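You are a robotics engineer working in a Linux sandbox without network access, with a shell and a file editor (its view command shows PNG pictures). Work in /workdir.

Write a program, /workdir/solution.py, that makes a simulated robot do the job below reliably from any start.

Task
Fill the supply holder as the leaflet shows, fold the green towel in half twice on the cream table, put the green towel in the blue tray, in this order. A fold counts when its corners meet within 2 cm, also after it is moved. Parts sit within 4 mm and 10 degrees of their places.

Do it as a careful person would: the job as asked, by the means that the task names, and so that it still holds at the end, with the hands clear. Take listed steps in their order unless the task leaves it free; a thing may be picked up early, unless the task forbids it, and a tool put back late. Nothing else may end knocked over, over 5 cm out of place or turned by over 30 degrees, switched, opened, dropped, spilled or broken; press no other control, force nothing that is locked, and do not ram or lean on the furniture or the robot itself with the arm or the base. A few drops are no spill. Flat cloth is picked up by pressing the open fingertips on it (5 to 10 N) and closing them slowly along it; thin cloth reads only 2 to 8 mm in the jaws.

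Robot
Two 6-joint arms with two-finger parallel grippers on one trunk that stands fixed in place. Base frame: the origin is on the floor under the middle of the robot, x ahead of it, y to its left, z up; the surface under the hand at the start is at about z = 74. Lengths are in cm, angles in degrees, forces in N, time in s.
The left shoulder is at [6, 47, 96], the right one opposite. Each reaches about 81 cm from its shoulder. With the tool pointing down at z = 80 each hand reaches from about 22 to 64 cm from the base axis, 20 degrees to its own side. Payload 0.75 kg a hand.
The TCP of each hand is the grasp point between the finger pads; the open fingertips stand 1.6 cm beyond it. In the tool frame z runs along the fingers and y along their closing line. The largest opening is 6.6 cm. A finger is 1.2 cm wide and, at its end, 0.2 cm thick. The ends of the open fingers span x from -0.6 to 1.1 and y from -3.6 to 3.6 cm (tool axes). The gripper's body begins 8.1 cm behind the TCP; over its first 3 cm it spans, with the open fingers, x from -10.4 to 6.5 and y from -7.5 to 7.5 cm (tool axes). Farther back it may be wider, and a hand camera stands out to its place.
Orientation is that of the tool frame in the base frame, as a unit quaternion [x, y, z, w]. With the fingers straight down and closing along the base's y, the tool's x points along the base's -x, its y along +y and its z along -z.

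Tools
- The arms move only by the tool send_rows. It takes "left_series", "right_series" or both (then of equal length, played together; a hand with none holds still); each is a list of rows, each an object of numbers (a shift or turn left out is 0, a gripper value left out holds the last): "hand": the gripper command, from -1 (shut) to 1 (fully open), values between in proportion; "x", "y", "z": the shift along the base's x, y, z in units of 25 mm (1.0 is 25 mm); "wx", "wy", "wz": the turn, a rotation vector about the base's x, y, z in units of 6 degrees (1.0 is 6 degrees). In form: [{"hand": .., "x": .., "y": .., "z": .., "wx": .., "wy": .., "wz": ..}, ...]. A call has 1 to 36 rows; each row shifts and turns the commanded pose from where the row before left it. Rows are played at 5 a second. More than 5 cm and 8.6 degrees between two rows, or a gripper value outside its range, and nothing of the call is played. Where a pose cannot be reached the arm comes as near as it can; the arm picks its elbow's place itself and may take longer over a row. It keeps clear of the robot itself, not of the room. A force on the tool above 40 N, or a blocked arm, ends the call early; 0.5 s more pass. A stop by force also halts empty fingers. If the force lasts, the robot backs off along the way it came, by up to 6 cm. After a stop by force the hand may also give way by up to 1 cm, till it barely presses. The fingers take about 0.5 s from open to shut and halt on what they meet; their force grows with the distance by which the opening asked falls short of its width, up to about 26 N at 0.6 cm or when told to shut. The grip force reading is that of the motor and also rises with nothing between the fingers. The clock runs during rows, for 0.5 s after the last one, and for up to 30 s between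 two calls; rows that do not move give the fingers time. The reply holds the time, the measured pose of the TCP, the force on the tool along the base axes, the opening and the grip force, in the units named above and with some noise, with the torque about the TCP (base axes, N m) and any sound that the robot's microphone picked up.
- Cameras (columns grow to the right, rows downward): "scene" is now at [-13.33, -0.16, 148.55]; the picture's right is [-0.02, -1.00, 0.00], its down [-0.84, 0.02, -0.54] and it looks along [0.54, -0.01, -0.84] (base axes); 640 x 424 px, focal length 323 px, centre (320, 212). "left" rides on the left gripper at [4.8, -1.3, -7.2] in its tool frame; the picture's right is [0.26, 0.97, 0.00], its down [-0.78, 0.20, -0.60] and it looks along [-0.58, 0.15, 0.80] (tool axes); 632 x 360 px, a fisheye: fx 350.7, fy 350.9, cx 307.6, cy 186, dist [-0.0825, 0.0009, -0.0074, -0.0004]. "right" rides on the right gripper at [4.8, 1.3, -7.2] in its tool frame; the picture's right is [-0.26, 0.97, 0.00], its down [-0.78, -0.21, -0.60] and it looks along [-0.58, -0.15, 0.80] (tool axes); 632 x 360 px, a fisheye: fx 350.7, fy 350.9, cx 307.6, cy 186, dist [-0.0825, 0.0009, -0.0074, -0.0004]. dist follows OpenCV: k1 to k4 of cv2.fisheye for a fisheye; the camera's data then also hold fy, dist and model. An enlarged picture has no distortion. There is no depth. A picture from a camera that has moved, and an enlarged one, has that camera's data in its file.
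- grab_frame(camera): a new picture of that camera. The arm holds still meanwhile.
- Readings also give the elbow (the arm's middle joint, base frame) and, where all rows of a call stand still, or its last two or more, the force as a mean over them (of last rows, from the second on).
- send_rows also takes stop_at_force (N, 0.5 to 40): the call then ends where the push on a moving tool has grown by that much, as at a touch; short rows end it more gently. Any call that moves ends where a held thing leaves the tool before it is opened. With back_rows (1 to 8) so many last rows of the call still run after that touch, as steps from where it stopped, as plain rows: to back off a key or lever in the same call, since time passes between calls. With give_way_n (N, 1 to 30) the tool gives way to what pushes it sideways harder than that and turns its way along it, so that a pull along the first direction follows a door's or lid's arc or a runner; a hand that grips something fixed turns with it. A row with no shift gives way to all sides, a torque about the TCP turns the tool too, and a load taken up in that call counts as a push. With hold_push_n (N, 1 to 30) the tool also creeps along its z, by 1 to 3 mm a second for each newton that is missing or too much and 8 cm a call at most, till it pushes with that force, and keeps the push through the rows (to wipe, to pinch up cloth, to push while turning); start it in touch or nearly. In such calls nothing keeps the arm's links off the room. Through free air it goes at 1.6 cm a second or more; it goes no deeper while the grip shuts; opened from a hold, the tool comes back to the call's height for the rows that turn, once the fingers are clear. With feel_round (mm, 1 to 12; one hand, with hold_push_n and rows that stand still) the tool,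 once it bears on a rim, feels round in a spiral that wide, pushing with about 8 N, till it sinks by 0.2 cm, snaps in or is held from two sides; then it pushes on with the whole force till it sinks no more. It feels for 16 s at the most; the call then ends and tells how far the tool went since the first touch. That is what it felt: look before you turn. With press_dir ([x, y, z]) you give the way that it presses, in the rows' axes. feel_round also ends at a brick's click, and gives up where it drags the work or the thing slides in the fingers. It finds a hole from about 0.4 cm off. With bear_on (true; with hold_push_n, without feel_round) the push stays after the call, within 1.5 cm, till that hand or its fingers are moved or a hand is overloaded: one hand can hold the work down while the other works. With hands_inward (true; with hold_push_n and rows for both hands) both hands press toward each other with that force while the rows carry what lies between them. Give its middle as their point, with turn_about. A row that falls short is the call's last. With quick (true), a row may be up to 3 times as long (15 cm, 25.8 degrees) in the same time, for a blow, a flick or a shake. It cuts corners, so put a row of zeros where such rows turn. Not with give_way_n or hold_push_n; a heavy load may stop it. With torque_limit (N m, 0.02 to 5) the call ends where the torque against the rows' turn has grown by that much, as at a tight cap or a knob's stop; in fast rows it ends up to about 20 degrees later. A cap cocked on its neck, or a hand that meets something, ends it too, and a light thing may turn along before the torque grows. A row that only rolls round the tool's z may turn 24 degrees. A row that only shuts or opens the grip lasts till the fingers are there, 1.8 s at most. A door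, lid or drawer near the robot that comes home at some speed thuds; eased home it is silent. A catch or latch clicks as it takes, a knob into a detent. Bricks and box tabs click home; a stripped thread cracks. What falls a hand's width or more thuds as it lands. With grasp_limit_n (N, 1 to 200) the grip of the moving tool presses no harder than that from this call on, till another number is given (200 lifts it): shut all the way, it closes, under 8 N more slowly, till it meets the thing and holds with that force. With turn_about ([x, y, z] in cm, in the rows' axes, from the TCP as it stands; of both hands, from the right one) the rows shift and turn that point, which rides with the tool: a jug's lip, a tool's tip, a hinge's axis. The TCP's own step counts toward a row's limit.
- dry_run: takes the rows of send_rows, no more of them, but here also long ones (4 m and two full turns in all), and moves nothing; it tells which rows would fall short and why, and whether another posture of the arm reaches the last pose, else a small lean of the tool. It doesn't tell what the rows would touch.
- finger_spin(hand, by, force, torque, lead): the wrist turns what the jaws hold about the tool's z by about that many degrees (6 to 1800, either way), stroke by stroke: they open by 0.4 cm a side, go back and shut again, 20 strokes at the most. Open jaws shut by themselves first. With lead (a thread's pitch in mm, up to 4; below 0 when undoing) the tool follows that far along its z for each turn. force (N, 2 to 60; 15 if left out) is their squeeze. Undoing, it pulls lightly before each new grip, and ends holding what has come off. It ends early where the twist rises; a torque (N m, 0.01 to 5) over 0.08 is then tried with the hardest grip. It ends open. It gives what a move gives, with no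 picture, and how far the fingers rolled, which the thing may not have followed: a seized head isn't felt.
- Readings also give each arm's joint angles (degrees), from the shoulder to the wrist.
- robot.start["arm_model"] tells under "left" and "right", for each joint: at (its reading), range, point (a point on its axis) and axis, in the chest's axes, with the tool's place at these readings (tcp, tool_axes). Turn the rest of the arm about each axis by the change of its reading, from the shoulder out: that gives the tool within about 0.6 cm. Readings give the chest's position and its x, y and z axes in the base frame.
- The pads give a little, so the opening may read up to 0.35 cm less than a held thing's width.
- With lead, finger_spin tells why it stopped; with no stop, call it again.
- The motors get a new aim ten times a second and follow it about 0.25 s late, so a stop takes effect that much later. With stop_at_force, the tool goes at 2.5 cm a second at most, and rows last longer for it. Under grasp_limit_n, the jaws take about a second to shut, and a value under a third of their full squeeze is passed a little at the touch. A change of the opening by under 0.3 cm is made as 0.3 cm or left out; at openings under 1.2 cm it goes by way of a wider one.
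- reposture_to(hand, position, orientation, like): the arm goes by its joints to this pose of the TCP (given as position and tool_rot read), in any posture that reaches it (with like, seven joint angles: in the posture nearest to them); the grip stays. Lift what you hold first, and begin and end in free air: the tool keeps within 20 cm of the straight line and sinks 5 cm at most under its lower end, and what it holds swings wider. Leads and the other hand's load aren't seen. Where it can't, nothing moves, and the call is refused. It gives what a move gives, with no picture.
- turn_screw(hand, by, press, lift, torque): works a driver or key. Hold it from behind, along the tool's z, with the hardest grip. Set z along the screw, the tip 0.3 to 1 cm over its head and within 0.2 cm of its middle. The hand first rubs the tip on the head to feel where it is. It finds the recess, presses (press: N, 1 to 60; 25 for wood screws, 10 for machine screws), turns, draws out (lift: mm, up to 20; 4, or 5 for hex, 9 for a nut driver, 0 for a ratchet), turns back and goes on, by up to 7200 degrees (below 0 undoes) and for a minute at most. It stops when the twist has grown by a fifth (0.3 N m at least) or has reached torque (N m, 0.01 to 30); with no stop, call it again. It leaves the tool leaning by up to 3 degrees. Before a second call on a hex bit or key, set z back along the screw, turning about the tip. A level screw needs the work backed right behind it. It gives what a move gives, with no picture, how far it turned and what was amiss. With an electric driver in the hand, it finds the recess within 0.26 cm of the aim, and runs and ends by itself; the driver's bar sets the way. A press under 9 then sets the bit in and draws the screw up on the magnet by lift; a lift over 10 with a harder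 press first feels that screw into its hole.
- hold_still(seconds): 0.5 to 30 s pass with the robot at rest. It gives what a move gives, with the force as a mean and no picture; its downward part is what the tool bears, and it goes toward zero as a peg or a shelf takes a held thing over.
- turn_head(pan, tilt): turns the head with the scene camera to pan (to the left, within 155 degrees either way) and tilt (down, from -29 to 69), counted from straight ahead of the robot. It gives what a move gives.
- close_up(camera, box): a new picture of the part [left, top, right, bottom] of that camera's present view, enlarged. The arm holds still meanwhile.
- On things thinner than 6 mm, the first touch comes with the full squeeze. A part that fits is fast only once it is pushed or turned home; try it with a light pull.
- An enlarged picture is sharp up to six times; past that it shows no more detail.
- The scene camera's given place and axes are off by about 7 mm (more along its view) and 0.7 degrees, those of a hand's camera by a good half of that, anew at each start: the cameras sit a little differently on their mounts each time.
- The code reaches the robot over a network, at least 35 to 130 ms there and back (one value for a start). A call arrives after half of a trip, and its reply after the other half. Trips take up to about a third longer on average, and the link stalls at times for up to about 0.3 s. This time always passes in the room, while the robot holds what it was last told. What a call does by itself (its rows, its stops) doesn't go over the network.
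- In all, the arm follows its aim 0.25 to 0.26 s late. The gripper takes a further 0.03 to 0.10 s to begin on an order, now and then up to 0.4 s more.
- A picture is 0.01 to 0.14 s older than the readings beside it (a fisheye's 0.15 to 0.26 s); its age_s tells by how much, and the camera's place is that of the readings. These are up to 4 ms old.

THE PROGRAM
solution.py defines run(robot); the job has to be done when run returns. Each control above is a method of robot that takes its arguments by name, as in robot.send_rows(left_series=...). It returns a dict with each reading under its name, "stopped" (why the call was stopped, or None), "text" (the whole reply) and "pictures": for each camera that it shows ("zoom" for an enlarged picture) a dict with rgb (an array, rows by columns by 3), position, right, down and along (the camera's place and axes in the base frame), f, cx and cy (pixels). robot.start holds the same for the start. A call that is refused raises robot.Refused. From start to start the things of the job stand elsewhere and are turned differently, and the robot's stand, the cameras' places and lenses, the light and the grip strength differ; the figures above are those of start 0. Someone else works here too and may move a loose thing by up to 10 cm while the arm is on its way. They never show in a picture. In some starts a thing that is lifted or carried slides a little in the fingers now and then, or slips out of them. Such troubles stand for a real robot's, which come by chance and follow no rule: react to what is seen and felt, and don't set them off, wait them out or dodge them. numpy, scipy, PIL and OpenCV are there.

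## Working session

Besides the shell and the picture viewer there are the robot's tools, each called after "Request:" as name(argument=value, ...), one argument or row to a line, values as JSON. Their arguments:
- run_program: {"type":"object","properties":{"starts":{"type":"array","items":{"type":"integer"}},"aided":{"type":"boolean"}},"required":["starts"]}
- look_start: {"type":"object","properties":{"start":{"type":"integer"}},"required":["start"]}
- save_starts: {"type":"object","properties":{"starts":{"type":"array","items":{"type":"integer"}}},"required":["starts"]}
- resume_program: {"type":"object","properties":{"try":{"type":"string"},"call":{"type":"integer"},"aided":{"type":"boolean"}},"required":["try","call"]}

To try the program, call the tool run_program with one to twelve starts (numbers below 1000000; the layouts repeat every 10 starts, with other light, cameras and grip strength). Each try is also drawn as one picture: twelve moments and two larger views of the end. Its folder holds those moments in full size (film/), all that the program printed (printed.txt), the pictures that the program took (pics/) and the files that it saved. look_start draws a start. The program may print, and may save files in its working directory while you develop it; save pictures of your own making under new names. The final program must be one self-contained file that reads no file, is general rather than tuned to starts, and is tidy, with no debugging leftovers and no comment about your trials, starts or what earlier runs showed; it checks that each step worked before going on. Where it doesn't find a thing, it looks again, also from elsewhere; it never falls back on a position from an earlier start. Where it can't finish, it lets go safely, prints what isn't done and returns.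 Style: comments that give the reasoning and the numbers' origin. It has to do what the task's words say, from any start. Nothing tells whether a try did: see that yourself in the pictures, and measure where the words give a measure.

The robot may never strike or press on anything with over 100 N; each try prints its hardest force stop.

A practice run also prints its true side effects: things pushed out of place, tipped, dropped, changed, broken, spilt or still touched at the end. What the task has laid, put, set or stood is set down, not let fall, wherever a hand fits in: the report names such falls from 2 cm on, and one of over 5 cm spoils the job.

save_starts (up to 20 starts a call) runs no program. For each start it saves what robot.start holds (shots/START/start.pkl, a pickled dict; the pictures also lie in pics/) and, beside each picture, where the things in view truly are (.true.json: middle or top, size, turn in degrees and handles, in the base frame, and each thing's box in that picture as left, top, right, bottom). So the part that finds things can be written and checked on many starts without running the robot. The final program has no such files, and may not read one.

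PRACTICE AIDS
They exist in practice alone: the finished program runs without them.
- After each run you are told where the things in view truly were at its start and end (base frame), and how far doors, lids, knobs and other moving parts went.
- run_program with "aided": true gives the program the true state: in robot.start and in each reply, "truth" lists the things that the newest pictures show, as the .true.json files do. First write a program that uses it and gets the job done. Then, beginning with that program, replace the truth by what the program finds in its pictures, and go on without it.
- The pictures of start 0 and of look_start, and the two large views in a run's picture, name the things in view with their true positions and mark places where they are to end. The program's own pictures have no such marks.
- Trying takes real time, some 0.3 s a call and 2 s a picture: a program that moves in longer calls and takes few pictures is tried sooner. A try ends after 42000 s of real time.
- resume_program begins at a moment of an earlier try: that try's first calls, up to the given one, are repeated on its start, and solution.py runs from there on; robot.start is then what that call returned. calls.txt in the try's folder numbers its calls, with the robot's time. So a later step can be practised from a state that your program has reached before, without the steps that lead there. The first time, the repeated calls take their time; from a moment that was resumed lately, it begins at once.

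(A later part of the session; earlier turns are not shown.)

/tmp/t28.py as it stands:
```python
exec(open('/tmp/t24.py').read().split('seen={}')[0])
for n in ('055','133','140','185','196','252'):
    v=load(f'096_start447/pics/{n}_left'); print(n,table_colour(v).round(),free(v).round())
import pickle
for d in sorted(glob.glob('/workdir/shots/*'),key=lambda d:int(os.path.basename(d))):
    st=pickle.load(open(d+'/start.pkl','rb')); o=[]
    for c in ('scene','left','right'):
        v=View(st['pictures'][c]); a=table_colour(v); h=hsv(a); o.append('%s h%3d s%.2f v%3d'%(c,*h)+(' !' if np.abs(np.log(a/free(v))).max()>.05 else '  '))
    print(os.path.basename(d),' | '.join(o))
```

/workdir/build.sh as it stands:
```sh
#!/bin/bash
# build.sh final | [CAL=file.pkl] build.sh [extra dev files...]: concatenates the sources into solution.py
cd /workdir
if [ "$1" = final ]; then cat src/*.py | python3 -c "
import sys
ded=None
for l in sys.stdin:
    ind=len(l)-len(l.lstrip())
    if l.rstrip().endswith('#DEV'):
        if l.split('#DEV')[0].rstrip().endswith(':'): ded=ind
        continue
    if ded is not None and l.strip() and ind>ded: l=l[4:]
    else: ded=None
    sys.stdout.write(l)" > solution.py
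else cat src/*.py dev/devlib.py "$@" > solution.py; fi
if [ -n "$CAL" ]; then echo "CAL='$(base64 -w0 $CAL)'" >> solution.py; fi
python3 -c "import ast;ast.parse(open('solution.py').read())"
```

Request:
save_starts(
  starts=[540,541,542,543,544,545,546,547,548,549,550,551,552,553,554,555,556,557,558,559],
)

```text
shots/540: start.pkl, pics/000_scene.true.json, pics/000_right.true.json, pics/000_left.true.json
shots/541: start.pkl, pics/000_scene.true.json, pics/000_right.true.json, pics/000_left.true.json
shots/542: start.pkl, pics/000_scene.true.json, pics/000_right.true.json, pics/000_left.true.json
shots/543: start.pkl, pics/000_scene.true.json, pics/000_right.true.json, pics/000_left.true.json
shots/544: start.pkl, pics/000_scene.true.json, pics/000_right.true.json, pics/000_left.true.json
shots/545: start.pkl, pics/000_scene.true.json, pics/000_right.true.json, pics/000_left.true.json
shots/546: start.pkl, pics/000_scene.true.json, pics/000_right.true.json, pics/000_left.true.json
shots/547: start.pkl, pics/000_scene.true.json, pics/000_right.true.json, pics/000_left.true.json
shots/548: start.pkl, pics/000_scene.true.json, pics/000_right.true.json, pics/000_left.true.json
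shots/549: start.pkl, pics/000_scene.true.json, pics/000_right.true.json, pics/000_left.true.json
shots/550: start.pkl, pics/000_scene.true.json, pics/000_right.true.json, pics/000_left.true.json
shots/551: start.pkl, pics/000_scene.true.json, pics/000_right.true.json, pics/000_left.true.json
shots/552: start.pkl, pics/000_scene.true.json, pics/000_right.true.json, pics/000_left.true.json
shots/553: start.pkl, pics/000_scene.true.json, pics/000_right.true.json, pics/000_left.true.json
shots/554: start.pkl, pics/000_scene.true.json, pics/000_right.true.json, pics/000_left.true.json
shots/555: start.pkl, pics/000_scene.true.json, pics/000_right.true.json, pics/000_left.true.json
shots/556: start.pkl, pics/000_scene.true.json, pics/000_right.true.json, pics/000_left.true.json
shots/557: start.pkl, pics/000_scene.true.json, pics/000_right.true.json, pics/000_left.true.json
shots/558: start.pkl, pics/000_scene.true.json, pics/000_right.true.json, pics/000_left.true.json
shots/559: start.pkl, pics/000_scene.true.json, pics/000_right.true.json, pics/000_left.true.json
```

```bash
cd /workdir && python3 /tmp/t28.py | tail -40 | awk '{print}' | cut -c1-90; cat dev/devlib.py | head -60; cat dev/fs.sh
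```

```text
520 scene h 43 s0.30 v225   | left h 46 s0.26 v227   | right h 52 s0.26 v255  
521 scene h 38 s0.30 v225   | left h 47 s0.21 v224   | right h 48 s0.25 v212  
522 scene h 38 s0.32 v252   | left h 48 s0.23 v194   | right h 48 s0.22 v185  
523 scene h 39 s0.37 v217   | left h 46 s0.28 v181   | right h 64 s0.21 v216  
524 scene h 43 s0.23 v232   | left h 38 s0.26 v231   | right h 47 s0.24 v195  
525 scene h 38 s0.32 v217   | left h 40 s0.29 v181   | right h 62 s0.17 v215  
526 scene h 47 s0.25 v199   | left h 44 s0.27 v226   | right h 60 s0.21 v215  
527 scene h 42 s0.25 v241   | left h 42 s0.21 v238   | right h 88 s0.09 v253 !
528 scene h 48 s0.21 v230   | left h 60 s0.03 v255   | right h 54 s0.20 v239  
529 scene h 41 s0.27 v216   | left h 46 s0.21 v235   | right h 46 s0.24 v186  
530 scene h 60 s0.17 v216   | left h 54 s0.19 v177   | right h 77 s0.13 v241  
531 scene h 60 s0.15 v190   | left h 48 s0.20 v177   | right h 65 s0.16 v208  
532 scene h 46 s0.23 v196   | left h 42 s0.24 v235   | right h 56 s0.20 v185  
533 scene h 49 s0.18 v227   | left h 48 s0.24 v192   | right h 71 s0.16 v242  
534 scene h 53 s0.22 v215   | left h 51 s0.22 v205   | right h 45 s0.29 v232  
535 scene h 43 s0.24 v208   | left h 46 s0.25 v194   | right h 54 s0.19 v213  
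536 scene h 27 s0.13 v111   | left h 39 s0.32 v222   | right h 52 s0.30 v240  
537 scene h 46 s0.29 v217   | left h 50 s0.22 v254   | right h 57 s0.21 v207  
538 scene h 43 s0.22 v191   | left h 46 s0.19 v177   | right h 51 s0.18 v232  
539 scene h 34 s0.16 v107   | left h 59 s0.01 v255   | right h 50 s0.27 v224  
540 scene h 44 s0.28 v231   | left h 38 s0.32 v214   | right h 78 s0.15 v244  
541 scene h 41 s0.27 v227   | left h 44 s0.24 v213   | right h 55 s0.19 v229  
542 scene h 41 s0.29 v236 ! | left h 43 s0.28 v195   | right h 49 s0.25 v209  
543 scene h 42 s0.30 v232   | left h 41 s0.32 v192   | right h 56 s0.21 v229  
544 scene h 46 s0.18 v212   | left h 49 s0.18 v219   | right h 57 s0.19 v178  
545 scene h 45 s0.23 v247 ! | left h 53 s0.18 v206   | right h 58 s0.18 v210  
546 scene h 48 s0.21 v186   | left h 40 s0.27 v249   | right h 60 s0.17 v196  
547 scene h 35 s0.30 v216   | left h 47 s0.19 v224   | right h 63 s0.15 v228  
548 scene h 39 s0.32 v215   | left h 39 s0.31 v207   | right h 50 s0.25 v226  
549 scene h 46 s0.19 v199   | left h 37 s0.27 v207   | right h 46 s0.22 v221  
550 scene h 36 s0.36 v222   | left h 59 s0.15 v255   | right h 48 s0.24 v255  
551 scene h 43 s0.25 v223   | left h 42 s0.24 v194   | right h 49 s0.24 v200  
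552 scene h 43 s0.25 v197   | left h 50 s0.21 v203   | right h 53 s0.21 v211  
553 scene h 50 s0.23 v200   | left h 38 s0.27 v236   | right h 55 s0.18 v207  
554 scene h 40 s0.30 v234   | left h 39 s0.32 v191   | right h 46 s0.28 v199  
555 scene h 54 s0.20 v217   | left h 45 s0.22 v192   | right h 56 s0.18 v197  
556 scene h 42 s0.24 v227   | left h 48 s0.18 v202   | right h 51 s0.20 v150  
557 scene h 42 s0.28 v204   | left h 53 s0.19 v247   | right h 53 s0.18 v222  
558 scene h 36 s0.25 v216   | left h 42 s0.17 v199   | right h 60 s0.14 v202  
559 scene h 40 s0.30 v219   | left h 43 s0.24 v227   | right h 72 s0.18 v202  

# ---- dev helpers
import pickle as _pickle
LOG=open('log.txt','w')
np.set_printoptions(precision=2,suppress=True,linewidth=200)
import time as _time
_T0=_time.time()
def log(*a): print(f'[{_time.time()-_T0:.0f}]',*a,file=LOG,flush=True)
def truth(rig,name):
    for t in rig.state.get('truth',[]):
        if t['name']==name: return t
def st(arm):
    p,R=arm.pose()
    return f"{arm.side} t={arm.rig.state['t']} p={p} w={rotvec(R@DOWN.T)} F={arm.reading('force')} width={arm.width} gf={arm.reading('gripper_force')}"
def fold_err(rig):
    t=truth(rig,'green towel');c=np.array(t['own_corners']);return f"L {c[3]-c[0]} R {c[2]-c[1]} open {t['lies_open']} top {t['top_z']}"
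def tipof(a):
    p,R=a.pose(); return p+TIP*R[:,2]
_K=[0]
def keep(view,things,others=(),mask=None):
    im=view.rgb.copy()
    if mask is not None: im[mask>0]=im[mask>0]//2+np.uint8([40,0,0])
    for t in things:
        for a in seen_edges(view,t,others,mask)[1]: cv2.circle(im,(int(a[0]*16),int(a[1]*16)),11,(0,255,255),-1,cv2.LINE_AA,4)
    _K[0]+=1; cv2.imwrite(f'k{_K[0]:03d}.jpg',im[:,:,::-1])
def tpart(rig,name):
    t=next((t for t in rig.state.get('truth',[]) if all(w in t['name'] for w in name.split())),None)
    return t and (t['centre'],t['tilt'])
def tfoot(rig,part):
    t=next((t for t in rig.state.get('truth',[]) if all(w in t['name'] for w in part.name.split())),None)
    return t and (np.array(t['centre'])-[0,0,part.height/2+74.8],t['tilt'])

def cs(rig,shot=None):
    if shot is not None: rig.zoom(shot+block([-17,-22,0],[17,22,5]))
    t=truth(rig,'green towel')
    if not t: return 'no truth'
    c=np.array(t['own_corners']);return f"{(c[0]).round(1).tolist()}+{(c[1:]-c[0]).round(1).tolist()} max {norm(c[:,None]-c[None]).max():.1f} top {t['top_z']}"
def keept(t):
    im=t.plan.draw(t.view,t.view.rgb)[90:-90,90:-90].copy()
    for a in t.plan.index(t.outline[::3])-90: im[int(np.clip(a[1],0,im.shape[0]-1)),int(np.clip(a[0],0,im.shape[1]-1))]=(255,0,0)
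    _K[0]+=1; cv2.imwrite(f'k{_K[0]:03d}.jpg',np.rot90(im.transpose(1,0,2),2)[:,:,::-1])

def snap(rig,name,p,r=12):
    v=rig.zoom(p+block([-r,-r,0],[r,r,3])); _K[0]+=1; cv2.imwrite(f'k{_K[0]:03d}.jpg',v.rgb[:,:,::-1]); log('SNAP',name,_K[0],cs(rig),round(rig.right.width,2),tipof(rig.right))
def savecal(rig,**k):
    _pickle.dump(dict(k,arms=[{n:getattr(a,n,None) for n in ('sightings','weights','mount','model')} for a in (rig.left,rig.right)],err=rig.scene_error,frame={n:(v if n!='rgb' else None) for n,v in rig.frame.__dict__.items()}),open('cal.pkl','wb'))
def loadcal(robot):
    import base64
    c=_pickle.loads(base64.b64decode(CAL)); st0=dict(robot.start); st0['arm_model']={s:d['model'] for s,d in zip(('left','right'),c['arms'])}
    class R: start=st0
    rig=Rig(R); rig.robot=robot
    for a,d in zip((rig.left,rig.right),c['arms']): a.__dict__.update(d)
    rig.scene_error=c['err']; rig.frame=View.__new__(View); rig.frame.__dict__.update(c['frame'])
    return rig,c
def corners(rig):
    t=truth(rig,'green towel'); return np.array(t['own_corners']) if t else np.zeros((4,3))
SKIP_FILL=False
def shot(arm,name):
    v=arm.view(arm.rig.call("grab_frame",camera=arm.side)["pictures"][arm.side]); _K[0]+=1
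    im=v.rgb[:,:,::-1].copy(); cv2.putText(im,f'{name} {arm.width:.2f}',(200,20),0,.6,(255,0,255),2); cv2.imwrite(f'k{_K[0]:03d}.jpg',im); log('SHOT',name,_K[0],arm.width,tipof(arm),cs(arm.rig))
#!/bin/bash
# fill summary of run number $1
for r in /workdir/runs/$1_*; do echo $r; tail -3 $r/printed.txt 2>/dev/null | cut -c1-200; python3 - $r/log.txt <<'P'
import sys,re
out='';n=0
for l in open(sys.argv[1]):
    l=re.sub(r'^\[\d+\] ','',l.rstrip()); l=re.sub(r' +',' ',l)
    if l.startswith('=='): out+='\n'+l[3:8]; n=0
    elif l.startswith(' step'): n+=1
    elif l.startswith(' foot') and n: out+=f' n={n} '+l[6:l.index('true')]+'t'+l[l.rindex(',')+1:-1]; n=0
    elif l.startswith(' RETRY') or l.startswith('SETB'): out+=' '+l
    elif re.match(r'\w+ \w+ \(array',l): out+=' |'+l[l.index('])')-5:].replace('])','')
print(out.strip())
P
done
```

```bash
cd /workdir; ./build.sh && python3 dev/mock.py 2>&1 | tail -3; python3 dev/lint.py
```

```text
All done.
mock ok, calls 155
undefined {'CAL'}
unused ['run', 'st', 'fold_err', 'tpart', 'loadcal', 'saveview', 'after', 'cloth_only', 'rel']
self? set()
```

Request:
run_program(
  starts=[447,517,528,539,519,518,536,523,531,527,550,514],
  aided=true,
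)

```text
start 447: the program ran to its end; ended at 428 s after 337 calls; force stops 0; side effects: none; picture: runs/100_start447/film.png
truly, at the start (base frame, cm): green wire spool middle [46.6, 47.4, 75.5], turned 171.0 degrees; red wire spool middle [42.5, 29.0, 75.5], turned -100.0 degrees; black wire spool middle [51.5, 30.7, 75.5], turned -166.0 degrees; glue bottle middle [49.1, 37.0, 77.9], turned -175.0 degrees; blue fuse jar middle [42.7, 37.4, 76.1], turned 32.0 degrees; yellow grease pot middle [62.8, 51.9, 75.6], turned 32.0 degrees; green towel middle [52.9, -1.1, 74.1], its own corners [[37.3, 18.7, 74.1], [40.0, -21.3, 74.1], [67.6, -20.5, 74.1], [65.0, 19.5, 74.1]], 100% lying open; cream table top [70.0, 1.5, 74.0], turned -90.0 degrees; towel tray top [55.0, -33.0, 74.4], turned -90.0 degrees; blue tray middle [55.0, -33.0, 75.7], turned -90.0 degrees
truly, at the end (base frame, cm): green wire spool middle [68.2, 28.8, 76.3], turned 166.0 degrees; red wire spool middle [68.3, 43.2, 76.3], turned -101.0 degrees; black wire spool middle [68.3, 35.9, 76.3], turned -127.0 degrees; glue bottle middle [62.0, 43.3, 78.7], turned -176.0 degrees; blue fuse jar middle [61.9, 35.9, 76.9], turned 32.0 degrees; yellow grease pot middle [62.1, 28.8, 76.4], turned 33.0 degrees; green towel middle [51.8, -36.6, 75.3], its own corners [[47.4, -23.4, 74.7], [45.6, -36.6, 75.5], [45.4, -38.9, 75.2], [48.2, -24.4, 74.5]], 25% lying open; cream table top [70.0, 1.5, 74.0], turned -90.0 degrees; towel tray top [55.0, -33.0, 74.4], turned -90.0 degrees
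All done.

start 517: the program ran to its end; ended at 509 s after 395 calls; force stops 0; side effects: none; picture: runs/100_start517/film.png
truly, at the start (base frame, cm): green wire spool middle [46.6, 47.5, 75.5], turned 171.0 degrees; red wire spool middle [42.5, 29.1, 75.5], turned -100.0 degrees; black wire spool middle [51.5, 30.7, 75.5], turned -166.0 degrees; glue bottle middle [49.1, 37.0, 77.9], turned -175.0 degrees; blue fuse jar middle [42.7, 37.4, 76.1], turned 32.0 degrees; yellow grease pot middle [62.8, 51.9, 75.6], turned 32.0 degrees; green towel middle [52.9, -1.1, 74.1], its own corners [[37.2, 18.7, 74.1], [40.0, -21.3, 74.1], [67.7, -20.4, 74.1], [64.9, 19.6, 74.1]], 100% lying open; cream table top [70.0, 1.5, 74.0], turned -90.0 degrees; towel tray top [55.0, -33.0, 74.4], turned -90.0 degrees; blue tray middle [55.0, -33.0, 75.7], turned -90.0 degrees
truly, at the end (base frame, cm): green wire spool middle [68.1, 28.9, 76.3], turned 166.0 degrees; red wire spool middle [68.3, 43.2, 76.3], turned -102.0 degrees; black wire spool middle [68.3, 36.0, 76.3], turned -127.0 degrees; glue bottle middle [61.9, 43.1, 78.7], turned -175.0 degrees; blue fuse jar middle [61.8, 36.1, 76.9], turned 31.0 degrees; yellow grease pot middle [62.0, 28.8, 76.4], turned 33.0 degrees; green towel middle [52.3, -34.9, 75.1], its own corners [[47.4, -24.4, 74.6], [47.6, -24.7, 74.9], [47.8, -24.5, 75.4], [47.5, -25.5, 74.5]], 24% lying open; cream table top [70.0, 1.5, 74.0], turned -90.0 degrees; towel tray top [55.0, -33.0, 74.4], turned -90.0 degrees
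All done.

start 528: the program ran to its end; ended at 439 s after 330 calls; force stops 0; side effects: none; picture: runs/100_start528/film.png
truly, at the start (base frame, cm): green wire spool middle [39.6, 51.2, 75.5], turned 84.0 degrees; red wire spool middle [38.2, 42.1, 75.5], turned 133.0 degrees; black wire spool middle [41.4, 32.9, 75.5], turned 86.0 degrees; glue bottle middle [31.3, 30.3, 77.9], turned 83.0 degrees; blue fuse jar middle [29.2, 47.0, 76.1], turned -40.0 degrees; yellow grease pot middle [50.5, 53.5, 75.6], turned 106.0 degrees; green towel middle [48.8, 1.0, 74.1], its own corners [[30.9, 18.9, 74.1], [38.4, -20.6, 74.1], [65.8, -16.5, 74.1], [58.3, 22.9, 74.1]], 100% lying open; cream table top [60.0, 1.5, 74.0], turned -90.0 degrees; towel tray top [45.0, -33.0, 74.4], turned -90.0 degrees; blue tray middle [45.0, -33.0, 75.7], turned -90.0 degrees
truly, at the end (base frame, cm): green wire spool middle [58.1, 28.8, 76.3], turned 84.0 degrees; red wire spool middle [58.3, 43.2, 76.3], turned 133.0 degrees; black wire spool middle [58.3, 36.0, 76.3], turned 84.0 degrees; glue bottle middle [52.0, 43.2, 78.7], turned 82.0 degrees; blue fuse jar middle [51.9, 35.9, 76.9], turned -40.0 degrees; yellow grease pot middle [51.9, 28.9, 76.4], turned 105.0 degrees; green towel middle [42.6, -34.1, 75.2], its own corners [[36.8, -24.5, 74.5], [37.0, -24.8, 74.8], [37.3, -24.7, 75.4], [36.7, -26.0, 74.5]], 22% lying open; cream table top [60.0, 1.5, 74.0], turned -90.0 degrees; towel tray top [45.0, -33.0, 74.4], turned -90.0 degrees; blue tray middle [45.0, -33.0, 75.7], turned -90.0 degrees
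All done.

start 539: the program ran to its end; ended at 448 s after 339 calls; force stops 0; side effects: none; picture: runs/100_start539/film.png
truly, at the start (base frame, cm): green wire spool middle [34.6, 45.2, 75.5], turned -155.0 degrees; red wire spool middle [45.6, 41.2, 75.5], turned 103.0 degrees; black wire spool middle [43.0, 30.3, 75.5], turned 171.0 degrees; glue bottle middle [30.0, 38.4, 77.9], turned 22.0 degrees; blue fuse jar middle [39.7, 55.8, 76.1], turned 141.0 degrees; yellow grease pot middle [34.4, 28.7, 75.6], turned -28.0 degrees; green towel middle [44.9, -0.4, 74.1], its own corners [[27.9, 18.3, 74.1], [33.4, -21.4, 74.1], [60.9, -18.7, 74.1], [55.5, 21.0, 74.1]], 100% lying open; cream table top [60.0, 1.5, 74.0], turned -90.0 degrees; towel tray top [45.0, -33.0, 74.4], turned -90.0 degrees; blue tray middle [45.0, -33.0, 75.7], turned -90.0 degrees
truly, at the end (base frame, cm): green wire spool middle [58.2, 28.8, 76.3], turned -156.0 degrees; red wire spool middle [58.2, 43.2, 76.3], turned 103.0 degrees; black wire spool middle [58.2, 36.0, 76.3], turned 171.0 degrees; glue bottle middle [52.0, 43.2, 78.7], turned 21.0 degrees; blue fuse jar middle [51.9, 35.9, 76.9], turned 142.0 degrees; yellow grease pot middle [52.0, 28.8, 76.4], turned -28.0 degrees; green towel middle [43.8, -34.6, 75.1], its own corners [[37.3, -24.9, 74.7], [37.4, -25.3, 74.9], [37.5, -25.1, 75.3], [37.5, -25.8, 74.5]], 25% lying open; cream table top [60.0, 1.5, 74.0], turned -90.0 degrees; towel tray top [45.0, -33.0, 74.4], turned -90.0 degrees; blue tray middle [45.0, -33.0, 75.7], turned -90.0 degrees
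All done.

start 519: the program ran to its end; ended at 431 s after 336 calls; force stops 0; side effects: none; picture: runs/100_start519/film.png
truly, at the start (base frame, cm): green wire spool middle [34.6, 45.2, 75.5], turned -155.0 degrees; red wire spool middle [45.6, 41.2, 75.5], turned 103.0 degrees; black wire spool middle [43.0, 30.3, 75.5], turned 171.0 degrees; glue bottle middle [30.0, 38.4, 77.9], turned 22.0 degrees; blue fuse jar middle [39.7, 55.8, 76.1], turned 141.0 degrees; yellow grease pot middle [34.4, 28.7, 75.6], turned -28.0 degrees; green towel middle [44.9, -0.4, 74.1], its own corners [[27.9, 18.3, 74.1], [33.4, -21.4, 74.1], [60.9, -18.7, 74.1], [55.5, 21.0, 74.1]], 100% lying open; cream table top [60.0, 1.5, 74.0], turned -90.0 degrees; towel tray top [45.0, -33.0, 74.4], turned -90.0 degrees; blue tray middle [45.0, -33.0, 75.7], turned -90.0 degrees
truly, at the end (base frame, cm): green wire spool middle [58.3, 28.8, 76.3], turned -156.0 degrees; red wire spool middle [58.3, 43.2, 76.3], turned 103.0 degrees; black wire spool middle [58.3, 36.0, 76.3], turned 170.0 degrees; glue bottle middle [52.0, 43.2, 78.7], turned 20.0 degrees; blue fuse jar middle [51.9, 36.0, 76.9], turned 141.0 degrees; yellow grease pot middle [52.0, 28.8, 76.4], turned -29.0 degrees; green towel middle [42.9, -34.6, 75.1], its own corners [[37.4, -24.4, 74.6], [37.4, -24.6, 74.9], [37.3, -24.6, 75.3], [37.5, -25.4, 74.5]], 24% lying open; cream table top [60.0, 1.5, 74.0], turned -90.0 degrees; towel tray top [45.0, -33.0, 74.4], turned -90.0 degrees; blue tray middle [45.0, -33.0, 75.7], turned -90.0 degrees
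All done.

start 518: the program ran to its end; ended at 544 s after 412 calls; force stops 0; side effects: none; picture: runs/100_start518/film.png
truly, at the start (base frame, cm): green wire spool middle [39.7, 51.2, 75.5], turned 84.0 degrees; red wire spool middle [38.2, 42.1, 75.5], turned 133.0 degrees; black wire spool middle [41.4, 32.9, 75.5], turned 86.0 degrees; glue bottle middle [31.3, 30.3, 77.9], turned 83.0 degrees; blue fuse jar middle [29.2, 47.0, 76.1], turned -40.0 degrees; yellow grease pot middle [50.6, 53.5, 75.6], turned 106.0 degrees; green towel middle [48.8, 1.0, 74.1], its own corners [[30.9, 18.8, 74.1], [38.3, -20.6, 74.1], [65.7, -16.5, 74.1], [58.3, 22.9, 74.1]], 100% lying open; cream table top [60.0, 1.5, 74.0], turned -90.0 degrees; towel tray top [45.0, -33.0, 74.4], turned -90.0 degrees; leaflet middle [74.4, 31.2, 87.3], turned -90.0 degrees
truly, at the end (base frame, cm): green wire spool middle [58.3, 28.7, 76.3], turned 84.0 degrees; red wire spool middle [58.3, 43.2, 76.3], turned 133.0 degrees; black wire spool middle [58.3, 36.0, 76.3], turned 85.0 degrees; glue bottle middle [52.1, 43.1, 78.7], turned 82.0 degrees; blue fuse jar middle [52.0, 36.0, 76.9], turned -40.0 degrees; yellow grease pot middle [52.0, 28.8, 76.4], turned 115.0 degrees; green towel middle [43.1, -34.6, 75.1], its own corners [[37.2, -24.4, 74.5], [37.4, -24.7, 74.8], [37.1, -24.9, 75.2], [37.1, -26.1, 74.5]], 24% lying open; cream table top [60.0, 1.5, 74.0], turned -90.0 degrees; towel tray top [45.0, -33.0, 74.4], turned -90.0 degrees; blue tray middle [45.0, -33.0, 75.7], turned -90.0 degrees
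Setback: the grease pot does not stand upright yet.
All done.

start 536: the program ran to its end; ended at 418 s after 331 calls; force stops 0; side effects: none; picture: runs/100_start536/film.png
truly, at the start (base frame, cm): green wire spool middle [37.6, 50.0, 75.5], turned 9.0 degrees; red wire spool middle [33.7, 41.1, 75.5], turned 110.0 degrees; black wire spool middle [39.0, 30.3, 75.5], turned -22.0 degrees; glue bottle middle [30.3, 33.9, 77.9], turned 122.0 degrees; blue fuse jar middle [26.6, 51.7, 76.1], turned -160.0 degrees; yellow grease pot middle [26.2, 41.6, 75.6], turned 119.0 degrees; green towel middle [43.9, 1.6, 74.1], its own corners [[30.1, 22.7, 74.1], [29.3, -17.4, 74.1], [57.0, -19.0, 74.1], [57.8, 21.1, 74.1]], 100% lying open; cream table top [55.0, 1.5, 74.0], turned -90.0 degrees; towel tray top [40.0, -33.0, 74.4], turned -90.0 degrees; blue tray middle [40.0, -33.0, 75.7], turned -90.0 degrees; leaflet middle [71.9, 22.1, 87.3], turned -93.0 degrees
truly, at the end (base frame, cm): green wire spool middle [53.2, 28.8, 76.3], turned 10.0 degrees; red wire spool middle [53.3, 43.2, 76.3], turned 109.0 degrees; black wire spool middle [53.2, 35.9, 76.3], turned -22.0 degrees; glue bottle middle [47.1, 43.2, 78.7], turned 121.0 degrees; blue fuse jar middle [46.9, 35.9, 76.9], turned -158.0 degrees; yellow grease pot middle [46.9, 28.8, 76.4], turned 120.0 degrees; green towel middle [42.1, -34.2, 75.0], its own corners [[35.1, -24.6, 74.6], [35.7, -24.9, 74.9], [35.8, -24.9, 75.2], [35.2, -25.6, 74.5]], 26% lying open; cream table top [55.0, 1.5, 74.0], turned -90.0 degrees; towel tray top [40.0, -33.0, 74.4], turned -90.0 degrees; blue tray middle [40.0, -33.0, 75.7], turned -90.0 degrees
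All done.

start 523: the program ran to its end; ended at 427 s after 333 calls; force stops 0; side effects: none; picture: runs/100_start523/film.png
truly, at the start (base frame, cm): green wire spool middle [32.6, 54.3, 75.5], turned -175.0 degrees; red wire spool middle [37.7, 35.2, 75.5], turned -91.0 degrees; black wire spool middle [39.2, 27.8, 75.5], turned 89.0 degrees; glue bottle middle [47.2, 51.1, 77.9], turned -42.0 degrees; blue fuse jar middle [44.4, 42.1, 76.1], turned -132.0 degrees; yellow grease pot middle [30.3, 42.2, 75.6], turned -99.0 degrees; green towel middle [46.2, -1.3, 74.1], its own corners [[30.3, 18.3, 74.1], [33.5, -21.7, 74.1], [61.2, -20.5, 74.1], [58.0, 19.5, 74.1]], 100% lying open; cream table top [60.0, 1.5, 74.0], turned -90.0 degrees; towel tray top [45.0, -33.0, 74.4], turned -90.0 degrees; blue tray middle [45.0, -33.0, 75.7], turned -90.0 degrees; leaflet middle [75.8, 21.1, 87.3], turned -91.0 degrees
truly, at the end (base frame, cm): green wire spool middle [58.3, 28.8, 76.3], turned -175.0 degrees; red wire spool middle [58.3, 43.2, 76.3], turned -102.0 degrees; black wire spool middle [58.3, 36.0, 76.3], turned 88.0 degrees; glue bottle middle [52.0, 43.1, 78.7], turned -40.0 degrees; blue fuse jar middle [51.9, 35.9, 76.9], turned -133.0 degrees; yellow grease pot middle [52.0, 28.7, 76.4], turned -98.0 degrees; green towel middle [43.5, -34.6, 75.1], its own corners [[38.0, -24.0, 74.7], [37.9, -24.8, 74.9], [37.6, -25.0, 75.3], [38.2, -25.3, 74.5]], 25% lying open; cream table top [60.0, 1.5, 74.0], turned -90.0 degrees; towel tray top [45.0, -33.0, 74.4], turned -90.0 degrees; blue tray middle [45.0, -33.0, 75.7], turned -90.0 degrees
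All done.

start 531: the program ran to its end; ended at 421 s after 331 calls; force stops 0; side effects: none; picture: runs/100_start531/film.png
truly, at the start (base frame, cm): green wire spool middle [42.2, 47.9, 75.5], turned -106.0 degrees; red wire spool middle [43.5, 39.5, 75.5], turned 169.0 degrees; black wire spool middle [41.1, 29.8, 75.5], turned 156.0 degrees; glue bottle middle [32.7, 34.9, 77.9], turned -107.0 degrees; blue fuse jar middle [29.2, 43.0, 76.1], turned 176.0 degrees; yellow grease pot middle [32.2, 53.2, 75.6], turned 138.0 degrees; green towel middle [50.4, 0.6, 74.1], its own corners [[35.0, 20.6, 74.1], [37.2, -19.4, 74.1], [64.9, -19.0, 74.1], [62.7, 21.1, 74.1]], 100% lying open; cream table top [60.0, 1.5, 74.0], turned -90.0 degrees; towel tray top [45.0, -33.0, 74.4], turned -90.0 degrees; blue tray middle [45.0, -33.0, 75.7], turned -90.0 degrees; leaflet middle [76.0, 32.2, 87.3], turned -95.0 degrees
truly, at the end (base frame, cm): green wire spool middle [58.3, 28.8, 76.3], turned -107.0 degrees; red wire spool middle [58.3, 43.2, 76.3], turned 167.0 degrees; black wire spool middle [58.3, 36.0, 76.3], turned 154.0 degrees; glue bottle middle [52.0, 43.2, 78.7], turned -107.0 degrees; blue fuse jar middle [51.8, 35.9, 76.9], turned 175.0 degrees; yellow grease pot middle [51.9, 28.9, 76.4], turned 137.0 degrees; green towel middle [42.3, -35.2, 75.3], its own corners [[37.5, -24.8, 74.6], [37.2, -25.1, 74.8], [37.1, -25.0, 75.4], [37.3, -26.2, 74.5]], 24% lying open; cream table top [60.0, 1.5, 74.0], turned -90.0 degrees; towel tray top [45.0, -33.0, 74.4], turned -90.0 degrees; blue tray middle [45.0, -33.0, 75.7], turned -90.0 degrees
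All done.

start 527: the program ran to its end; ended at 430 s after 332 calls; force stops 0; side effects: none; picture: runs/100_start527/film.png
truly, at the start (base frame, cm): green wire spool middle [46.6, 47.4, 75.5], turned 171.0 degrees; red wire spool middle [42.5, 29.0, 75.5], turned -100.0 degrees; black wire spool middle [51.5, 30.7, 75.5], turned -166.0 degrees; glue bottle middle [49.1, 37.0, 77.9], turned -175.0 degrees; blue fuse jar middle [42.7, 37.4, 76.1], turned 32.0 degrees; yellow grease pot middle [62.8, 51.9, 75.6], turned 32.0 degrees; green towel middle [52.9, -1.1, 74.1], its own corners [[37.3, 18.7, 74.1], [40.0, -21.3, 74.1], [67.6, -20.5, 74.1], [65.0, 19.5, 74.1]], 100% lying open; cream table top [70.0, 1.5, 74.0], turned -90.0 degrees; towel tray top [55.0, -33.0, 74.4], turned -90.0 degrees; blue tray middle [55.0, -33.0, 75.7], turned -90.0 degrees
truly, at the end (base frame, cm): green wire spool middle [68.3, 28.8, 76.3], turned 170.0 degrees; red wire spool middle [68.3, 43.2, 76.3], turned -102.0 degrees; black wire spool middle [68.2, 36.0, 76.3], turned -128.0 degrees; glue bottle middle [62.0, 43.1, 78.7], turned -176.0 degrees; blue fuse jar middle [62.0, 35.9, 76.9], turned 32.0 degrees; yellow grease pot middle [61.9, 28.6, 76.4], turned 35.0 degrees; green towel middle [53.6, -36.0, 75.6], its own corners [[50.5, -24.8, 74.6], [49.6, -26.1, 74.8], [49.6, -25.9, 75.0], [50.2, -26.3, 74.5]], 23% lying open; cream table top [70.0, 1.5, 74.0], turned -90.0 degrees; towel tray top [55.0, -33.0, 74.4], turned -90.0 degrees
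All done.

start 550: the program ran to its end; ended at 419 s after 326 calls; force stops 0; side effects: none; picture: runs/100_start550/film.png
truly, at the start (base frame, cm): green wire spool middle [43.4, 43.1, 75.5], turned -92.0 degrees; red wire spool middle [40.3, 54.5, 75.5], turned -176.0 degrees; black wire spool middle [36.3, 27.5, 75.5], turned -26.0 degrees; glue bottle middle [49.8, 50.3, 77.9], turned -51.0 degrees; blue fuse jar middle [36.3, 34.7, 76.1], turned -118.0 degrees; yellow grease pot middle [34.6, 42.6, 75.6], turned 12.0 degrees; green towel middle [42.1, 2.2, 74.1], its own corners [[26.1, 21.8, 74.1], [29.5, -18.2, 74.1], [57.2, -16.9, 74.1], [53.8, 23.0, 74.1]], 100% lying open; cream table top [60.0, 1.5, 74.0], turned -90.0 degrees; towel tray top [45.0, -33.0, 74.4], turned -90.0 degrees; blue tray middle [45.0, -33.0, 75.7], turned -90.0 degrees
truly, at the end (base frame, cm): green wire spool middle [58.3, 28.7, 76.3], turned -93.0 degrees; red wire spool middle [58.3, 43.2, 76.3], turned -176.0 degrees; black wire spool middle [58.3, 35.9, 76.3], turned 13.0 degrees; glue bottle middle [52.1, 43.1, 78.7], turned -53.0 degrees; blue fuse jar middle [51.9, 36.0, 76.9], turned -120.0 degrees; yellow grease pot middle [52.0, 28.8, 76.4], turned 11.0 degrees; green towel middle [42.7, -34.2, 75.2], its own corners [[37.9, -24.7, 74.5], [37.5, -24.7, 74.7], [37.4, -24.8, 75.5], [37.7, -26.5, 74.5]], 22% lying open; cream table top [60.0, 1.5, 74.0], turned -90.0 degrees; towel tray top [45.0, -33.0, 74.4], turned -90.0 degrees; blue tray middle [45.0, -33.0, 75.7], turned -90.0 degrees
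All done.

start 514: the program ran to its end; ended at 440 s after 328 calls; force stops 0; side effects: none; picture: runs/100_start514/film.png
truly, at the start (base frame, cm): green wire spool middle [44.1, 29.9, 75.5], turned 84.0 degrees; red wire spool middle [34.8, 27.6, 75.5], turned 148.0 degrees; black wire spool middle [34.0, 43.8, 75.5], turned 72.0 degrees; glue bottle middle [42.9, 53.7, 77.9], turned -149.0 degrees; blue fuse jar middle [55.1, 51.4, 76.1], turned 86.0 degrees; yellow grease pot middle [30.4, 36.1, 75.6], turned 148.0 degrees; green towel middle [47.6, -1.1, 74.1], its own corners [[31.8, 18.6, 74.1], [34.8, -21.4, 74.1], [62.5, -20.4, 74.1], [59.5, 19.6, 74.1]], 100% lying open; cream table top [60.0, 1.5, 74.0], turned -90.0 degrees; towel tray top [45.0, -33.0, 74.4], turned -90.0 degrees; blue tray middle [45.0, -33.0, 75.7], turned -90.0 degrees; leaflet middle [78.1, 20.8, 87.3], turned -93.0 degrees
truly, at the end (base frame, cm): green wire spool middle [58.3, 28.8, 76.3], turned 83.0 degrees; red wire spool middle [58.1, 43.2, 76.3], turned 147.0 degrees; black wire spool middle [58.3, 35.9, 76.3], turned 73.0 degrees; glue bottle middle [52.1, 43.1, 78.7], turned -148.0 degrees; blue fuse jar middle [52.0, 35.9, 76.9], turned 87.0 degrees; yellow grease pot middle [52.1, 28.8, 76.4], turned 147.0 degrees; green towel middle [43.1, -34.7, 75.0], its own corners [[37.2, -24.1, 74.7], [38.0, -25.5, 74.9], [38.2, -25.4, 75.3], [37.2, -24.9, 74.5]], 25% lying open; cream table top [60.0, 1.5, 74.0], turned -90.0 degrees; towel tray top [45.0, -33.0, 74.4], turned -90.0 degrees; blue tray middle [45.0, -33.0, 75.7], turned -90.0 degrees
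All done.
```

```bash
cd /workdir && for d in runs/100_*; do n=$(basename $d); mkdir -p keep/$n && cp -r $d/pics $d/calls.txt $d/printed.txt keep/$n/; done; cat dev/t4.py; python3 dev/t4.py 100
```

```text
import glob,re,sys,numpy as np
def C(l):
    m=re.search(r'\+(\[\[.*\]\]) max (\S+) top (\S+)(?: (\S+))?',l); return (np.array(eval(m.group(1))),m.group(2),m.group(3),m.group(4)) if m else None
f=lambda c:' '.join('%4.1f'%v for v in c)
for n in sys.argv[1:]:
  for d in sorted(glob.glob(f'runs/{n}_*')):
    L=open(d+'/log.txt').read().split('\n'); g=lambda p,k=0:([l for l in L if p in l] or [''])[k]
    print(d[5:8],d[-3:],re.sub(r".*VAR |[{}' ]",'',g('VAR')),re.sub(r'.*w (\S+) tilt \S+ (in \S+).*',r'\2',g('SW level',-1)),re.sub(r'.*w (\S+) tilt \S+ in (\S+).*',r'>\2 w \1',g('SW end',-1)),*[re.sub(r'.*(SETBACK|TROUBLE)',r'\1',l)[:70] for l in L if 'SETBACK' in l or 'TROUBLE' in l])
    for name,l in [('fold',g('SEEN folded twice'))]+[(k,g('SNAP '+k,-1)) for k in(('freed','lifted','in','unrolled','dropped','drawn','END') if len(sys.argv)==2 else ('END',))]:
        s=C(l)
        if s and name in ('fold','freed','lifted','in','dropped','drawn','END'): print('   %-8s %s, %s, %s =%s'%(name,f(s[0][0]),f(s[0][1]),f(s[0][2][:2]),s[1]),s[3] if name!='fold' else '',s[2] if name=='END' else '')
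    print('   ',*[re.sub(r'.*(TRAY|gap)',r'\1',l)[:34] for l in L if 'TRAY' in l or ' gap' in l])
100 447  in 4.76 >5.07 w 1.06
   fold      0.2 -14.6  0.9,  0.1 -15.6  0.5,  1.4 -1.1 =15.6  
   freed     0.7 -12.8  0.9,  0.6 -13.9  0.6,  1.4 -1.2 =13.9 0.3 
   lifted   -0.2 -12.9  1.6, -0.4 -14.5  2.2,  1.2 -1.4 =14.7 0.3 
   in       -1.7 -13.3  0.6, -2.0 -15.4  0.8,  0.8 -1.0 =15.5 0.3 
   dropped  -2.0 -13.0  0.5, -2.3 -15.2  0.2,  0.8 -0.9 =15.4 6.57 
   drawn    -1.8 -13.2  0.9, -2.1 -15.4  0.5,  0.8 -1.0 =15.6 6.57 
   END      -1.8 -13.2  0.8, -2.0 -15.5  0.5,  0.8 -1.0 =15.6 0.0 79.9
    gap 0.26531594049214213 [-7.3  9.6 TRAY [0. 0.] [ 47.4 -23.4]
100 514  in 4.67 >4.83 w 0.94
   fold      0.2 -0.5  0.2,  0.2 -1.0  1.2,  0.3 -1.4 =1.6  
   freed     0.3 -0.6  0.2,  0.3 -1.1  0.8,  0.5 -1.3 =1.4 0.35 
   lifted    0.7 -1.3  0.3,  0.6 -1.7  0.9,  0.4 -1.2 =2.0 0.31 
   in        0.9 -1.3  0.2,  1.1 -1.3  0.7,  0.1 -0.7 =1.8 0.31 
   dropped   0.8 -1.4  0.2,  1.1 -1.3  0.6,  0.1 -0.7 =1.8 6.51 
   drawn     0.8 -1.4  0.2,  1.0 -1.3  0.6,  0.0 -0.7 =1.7 6.51 
   END       0.8 -1.4  0.2,  1.0 -1.3  0.6,  0.0 -0.8 =1.7 0.0 78.4
    gap 3.5279970480705636 [-7.8  6.2] TRAY [0. 0.] [-7.8  8.9]
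100 517  in 4.59 >4.72 w 1.08
   fold      0.2 -0.6  0.2,  0.4 -0.9  1.0,  0.4 -1.4 =1.5  
   freed     0.4 -0.4  0.3,  0.6 -0.6  0.8,  0.7 -1.3 =1.5 0.35 
   lifted    0.3 -0.4  0.3,  0.5 -0.6  0.8,  0.6 -1.4 =1.5 0.32 
   in        0.2 -0.3  0.3,  0.4 -0.1  0.9,  0.2 -1.0 =1.4 0.32 
   dropped   0.2 -0.3  0.3,  0.4 -0.1  0.9,  0.1 -1.0 =1.4 6.6 
   drawn     0.2 -0.3  0.3,  0.4 -0.1  0.8,  0.1 -1.1 =1.4 6.6 
   END       0.2 -0.3  0.3,  0.4 -0.1  0.8,  0.1 -1.1 =1.4 0.0 79.0
    gap 2.740554951423169 [-7.9  6.8] TRAY [0. 0.] [ 47.4 -24.4]
100 518  in 4.58 >4.84 w 1.14 SETBACK the grease pot does not stand upright yet
   fold      0.5 -0.6  0.2,  0.1 -1.1  0.8,  0.4 -1.3 =1.4  
   freed     0.4 -0.6  0.2,  0.0 -1.2  0.7,  0.4 -1.3 =1.4 0.31 
   lifted    0.4 -0.6  0.2,  0.0 -1.2  0.6,  0.4 -1.3 =1.4 0.31 
   in        0.3 -0.4  0.2,  0.0 -0.6  0.7,  0.1 -1.5 =1.5 0.31 
   dropped   0.2 -0.3  0.3, -0.1 -0.4  0.8, -0.1 -1.7 =1.7 6.6 
   drawn     0.2 -0.3  0.3, -0.1 -0.5  0.7, -0.1 -1.7 =1.7 6.6 
   END       0.2 -0.3  0.3, -0.1 -0.5  0.7, -0.1 -1.7 =1.7 0.0 78.7
    gap 3.7990101271333696 [-7.8  5.7] TRAY [0. 0.] [-7.8  8.6]
100 519  in 4.75 >4.87 w 1.06
   fold      0.1 -0.4  0.3, -0.2 -0.9  0.9,  0.2 -1.3 =1.3  
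   freed     0.2 -0.4  0.3,  0.0 -0.8  0.8,  0.5 -1.3 =1.4 0.34 
   lifted    0.1 -0.4  0.3, -0.1 -0.7  0.8,  0.3 -1.3 =1.3 0.34 
   in        0.0 -0.3  0.3, -0.1 -0.2  0.8,  0.1 -1.1 =1.3 0.34 
   dropped   0.0 -0.2  0.3, -0.1 -0.1  0.7,  0.1 -1.0 =1.2 6.6 
   drawn     0.0 -0.3  0.3, -0.1 -0.2  0.7,  0.1 -1.1 =1.2 6.6 
   END       0.0 -0.2  0.3, -0.1 -0.2  0.7,  0.1 -1.0 =1.1 0.0 78.6
    gap 3.0538457954414433 [-7.4  6.4] TRAY [0. 0.] [-7.6  8.6]
100 523  in 4.74 >5.07 w 1.04
   fold     -0.1 -0.6  0.2, -0.3 -1.1  0.6,  0.6 -1.2 =1.4  
   freed    -0.1 -0.7  0.2, -0.3 -1.2  0.6,  0.8 -1.1 =1.4 0.3 
   lifted   -0.1 -0.8  0.2, -0.4 -1.3  0.6,  0.7 -1.2 =1.5 0.3 
   in       -0.1 -0.7  0.2, -0.4 -1.0  0.7,  0.3 -1.3 =1.3 0.3 
   dropped  -0.1 -0.7  0.2, -0.4 -0.9  0.7,  0.2 -1.2 =1.2 6.59 
   drawn    -0.1 -0.7  0.2, -0.4 -0.9  0.6,  0.3 -1.3 =1.3 6.59 
   END      -0.1 -0.8  0.2, -0.4 -1.0  0.6,  0.2 -1.3 =1.3 0.0 78.6
    gap 2.4840639335927204 [-6.9  7.2] TRAY [0. 0.] [-7.  9.]
100 527  in 4.51 >4.81 w 0.5
   fold     -0.5 -0.9  0.3, -0.5 -1.2  0.6,  0.0 -1.5 =1.5  
   freed    -0.3 -1.2  0.3, -0.3 -1.3  0.4,  0.3 -1.5 =1.5 0.32 
   lifted   -0.6 -1.3  0.3, -0.6 -1.4  0.4,  0.0 -1.6 =1.6 0.3 
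   in       -0.8 -1.4  0.3, -0.8 -1.2  0.6, -0.3 -1.6 =1.6 0.3 
   dropped  -0.9 -1.3  0.3, -0.8 -1.0  0.6, -0.4 -1.5 =1.6 6.6 
   drawn    -0.9 -1.4  0.3, -0.9 -1.1  0.4, -0.4 -1.5 =1.7 6.6 
   END      -0.9 -1.3  0.2, -0.9 -1.1  0.4, -0.3 -1.5 =1.6 0.0 80.9
    gap 3.685482536875533 [-4.9  6. ] TRAY [0. 0.] [ 50.5 -24.8]
100 528  in 4.65 >4.59 w 1.09
   fold      0.4 -0.5  0.2,  0.6 -0.9  1.2,  0.4 -1.5 =1.6  
   freed     0.4 -0.4  0.2,  0.5 -0.7  0.7,  0.5 -1.4 =1.5 0.32 
   lifted    0.4 -0.5  0.2,  0.5 -0.7  0.6,  0.5 -1.4 =1.5 0.32 
   in        0.3 -0.4  0.3,  0.5 -0.3  1.0,  0.0 -1.6 =1.7 0.32 
   dropped   0.3 -0.4  0.3,  0.6 -0.3  0.9,  0.0 -1.6 =1.7 6.6 
   drawn     0.2 -0.4  0.3,  0.5 -0.3  0.9, -0.1 -1.6 =1.7 6.6 
   END       0.2 -0.3  0.3,  0.5 -0.2  0.9, -0.1 -1.5 =1.7 0.0 77.6
    gap 3.2067405505255753 [-8.2  6.4] TRAY [0. 0.] [-8.2  8.5]
100 531  in 4.58 >4.77 w 1.03
   fold      0.0 -0.2  0.2, -0.2 -0.7  0.8,  0.2 -1.3 =1.3  
   freed     0.0 -0.3  0.1, -0.2 -0.7  0.6,  0.3 -1.3 =1.3 0.32 
   lifted    0.0 -0.4  0.2, -0.2 -0.7  0.7,  0.2 -1.4 =1.4 0.32 
   in       -0.2 -0.3  0.2, -0.3 -0.3  0.8, -0.1 -1.4 =1.4 0.32 
   dropped  -0.3 -0.3  0.2, -0.4 -0.2  0.8, -0.2 -1.4 =1.5 6.57 
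   drawn    -0.3 -0.3  0.2, -0.4 -0.2  0.7, -0.2 -1.4 =1.5 6.57 
   END      -0.3 -0.3  0.2, -0.4 -0.2  0.8, -0.2 -1.4 =1.5 0.0 79.8
    gap 2.9671370357471574 [-7.5  6.4] TRAY [0. 0.] [-7.5  8.2]
100 536  in 4.59 >4.88 w 1.09
   fold      0.6 -0.7  0.2,  0.7 -1.0  1.1,  0.2 -1.3 =1.6  
   freed     0.7 -0.6  0.2,  0.7 -0.8  0.7,  0.3 -1.4 =1.4 0.31 
   lifted    0.6 -0.6  0.2,  0.6 -0.7  0.7,  0.3 -1.3 =1.3 0.31 
   in        0.6 -0.3  0.3,  0.7 -0.3  0.6,  0.2 -1.0 =1.1 0.31 
   dropped   0.6 -0.3  0.3,  0.7 -0.3  0.6,  0.2 -1.0 =1.1 6.58 
   drawn     0.6 -0.4  0.3,  0.7 -0.3  0.6,  0.2 -1.1 =1.2 6.58 
   END       0.6 -0.3  0.3,  0.7 -0.3  0.6,  0.1 -1.0 =1.2 0.0 78.0
    gap 3.8564595597079547 [-4.8  5.5] TRAY [0. 0.] [-4.9  8.4]
100 539  in 4.41 >4.76 w 1.22
   fold      0.0 -0.8  0.2,  0.2 -1.0  1.2,  0.2 -1.3 =1.6  
   freed     0.2 -0.8  0.2,  0.3 -0.8  1.0,  0.5 -1.2 =1.3 0.34 
   lifted    0.1 -0.8  0.2,  0.3 -0.8  1.0,  0.4 -1.2 =1.3 0.34 
   in        0.2 -0.4  0.2,  0.3 -0.2  0.7,  0.3 -0.9 =1.1 0.34 
   dropped   0.2 -0.4  0.2,  0.3 -0.2  0.7,  0.2 -0.9 =1.1 6.61 
   drawn     0.1 -0.4  0.3,  0.2 -0.2  0.7,  0.2 -0.9 =1.1 6.61 
   END       0.1 -0.4  0.2,  0.2 -0.2  0.6,  0.2 -0.9 =1.1 0.0 78.6
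    gap 3.3321347245618 [-7.9  5.8] TRAY [0. 0.] [-7.7  8.1]
100 550  in 4.59 >4.83 w 0.35
   fold      0.4 -0.2  0.2,  0.2 -0.8  1.3,  0.1 -1.5 =1.6  
   freed     0.3 -0.1  0.3,  0.2 -0.8  1.4,  0.2 -1.5 =1.6 0.32 
   lifted    0.3 -0.2  0.3,  0.2 -0.7  1.3,  0.1 -1.6 =1.6 0.32 
   in       -0.4  0.0  0.2, -0.5 -0.2  1.1, -0.2 -1.8 =2.0 0.32 
   dropped  -0.4  0.1  0.2, -0.5 -0.1  1.0, -0.2 -1.7 =1.9 6.59 
   drawn    -0.3  0.0  0.2, -0.4 -0.1  0.9, -0.1 -1.8 =1.9 6.59 
   END      -0.4  0.0  0.2, -0.5 -0.1  1.0, -0.2 -1.8 =2.0 0.0 77.9
    gap 2.9866097989079563 [-7.   6.1] TRAY [0. 0.] [-7.1  8.3]
```

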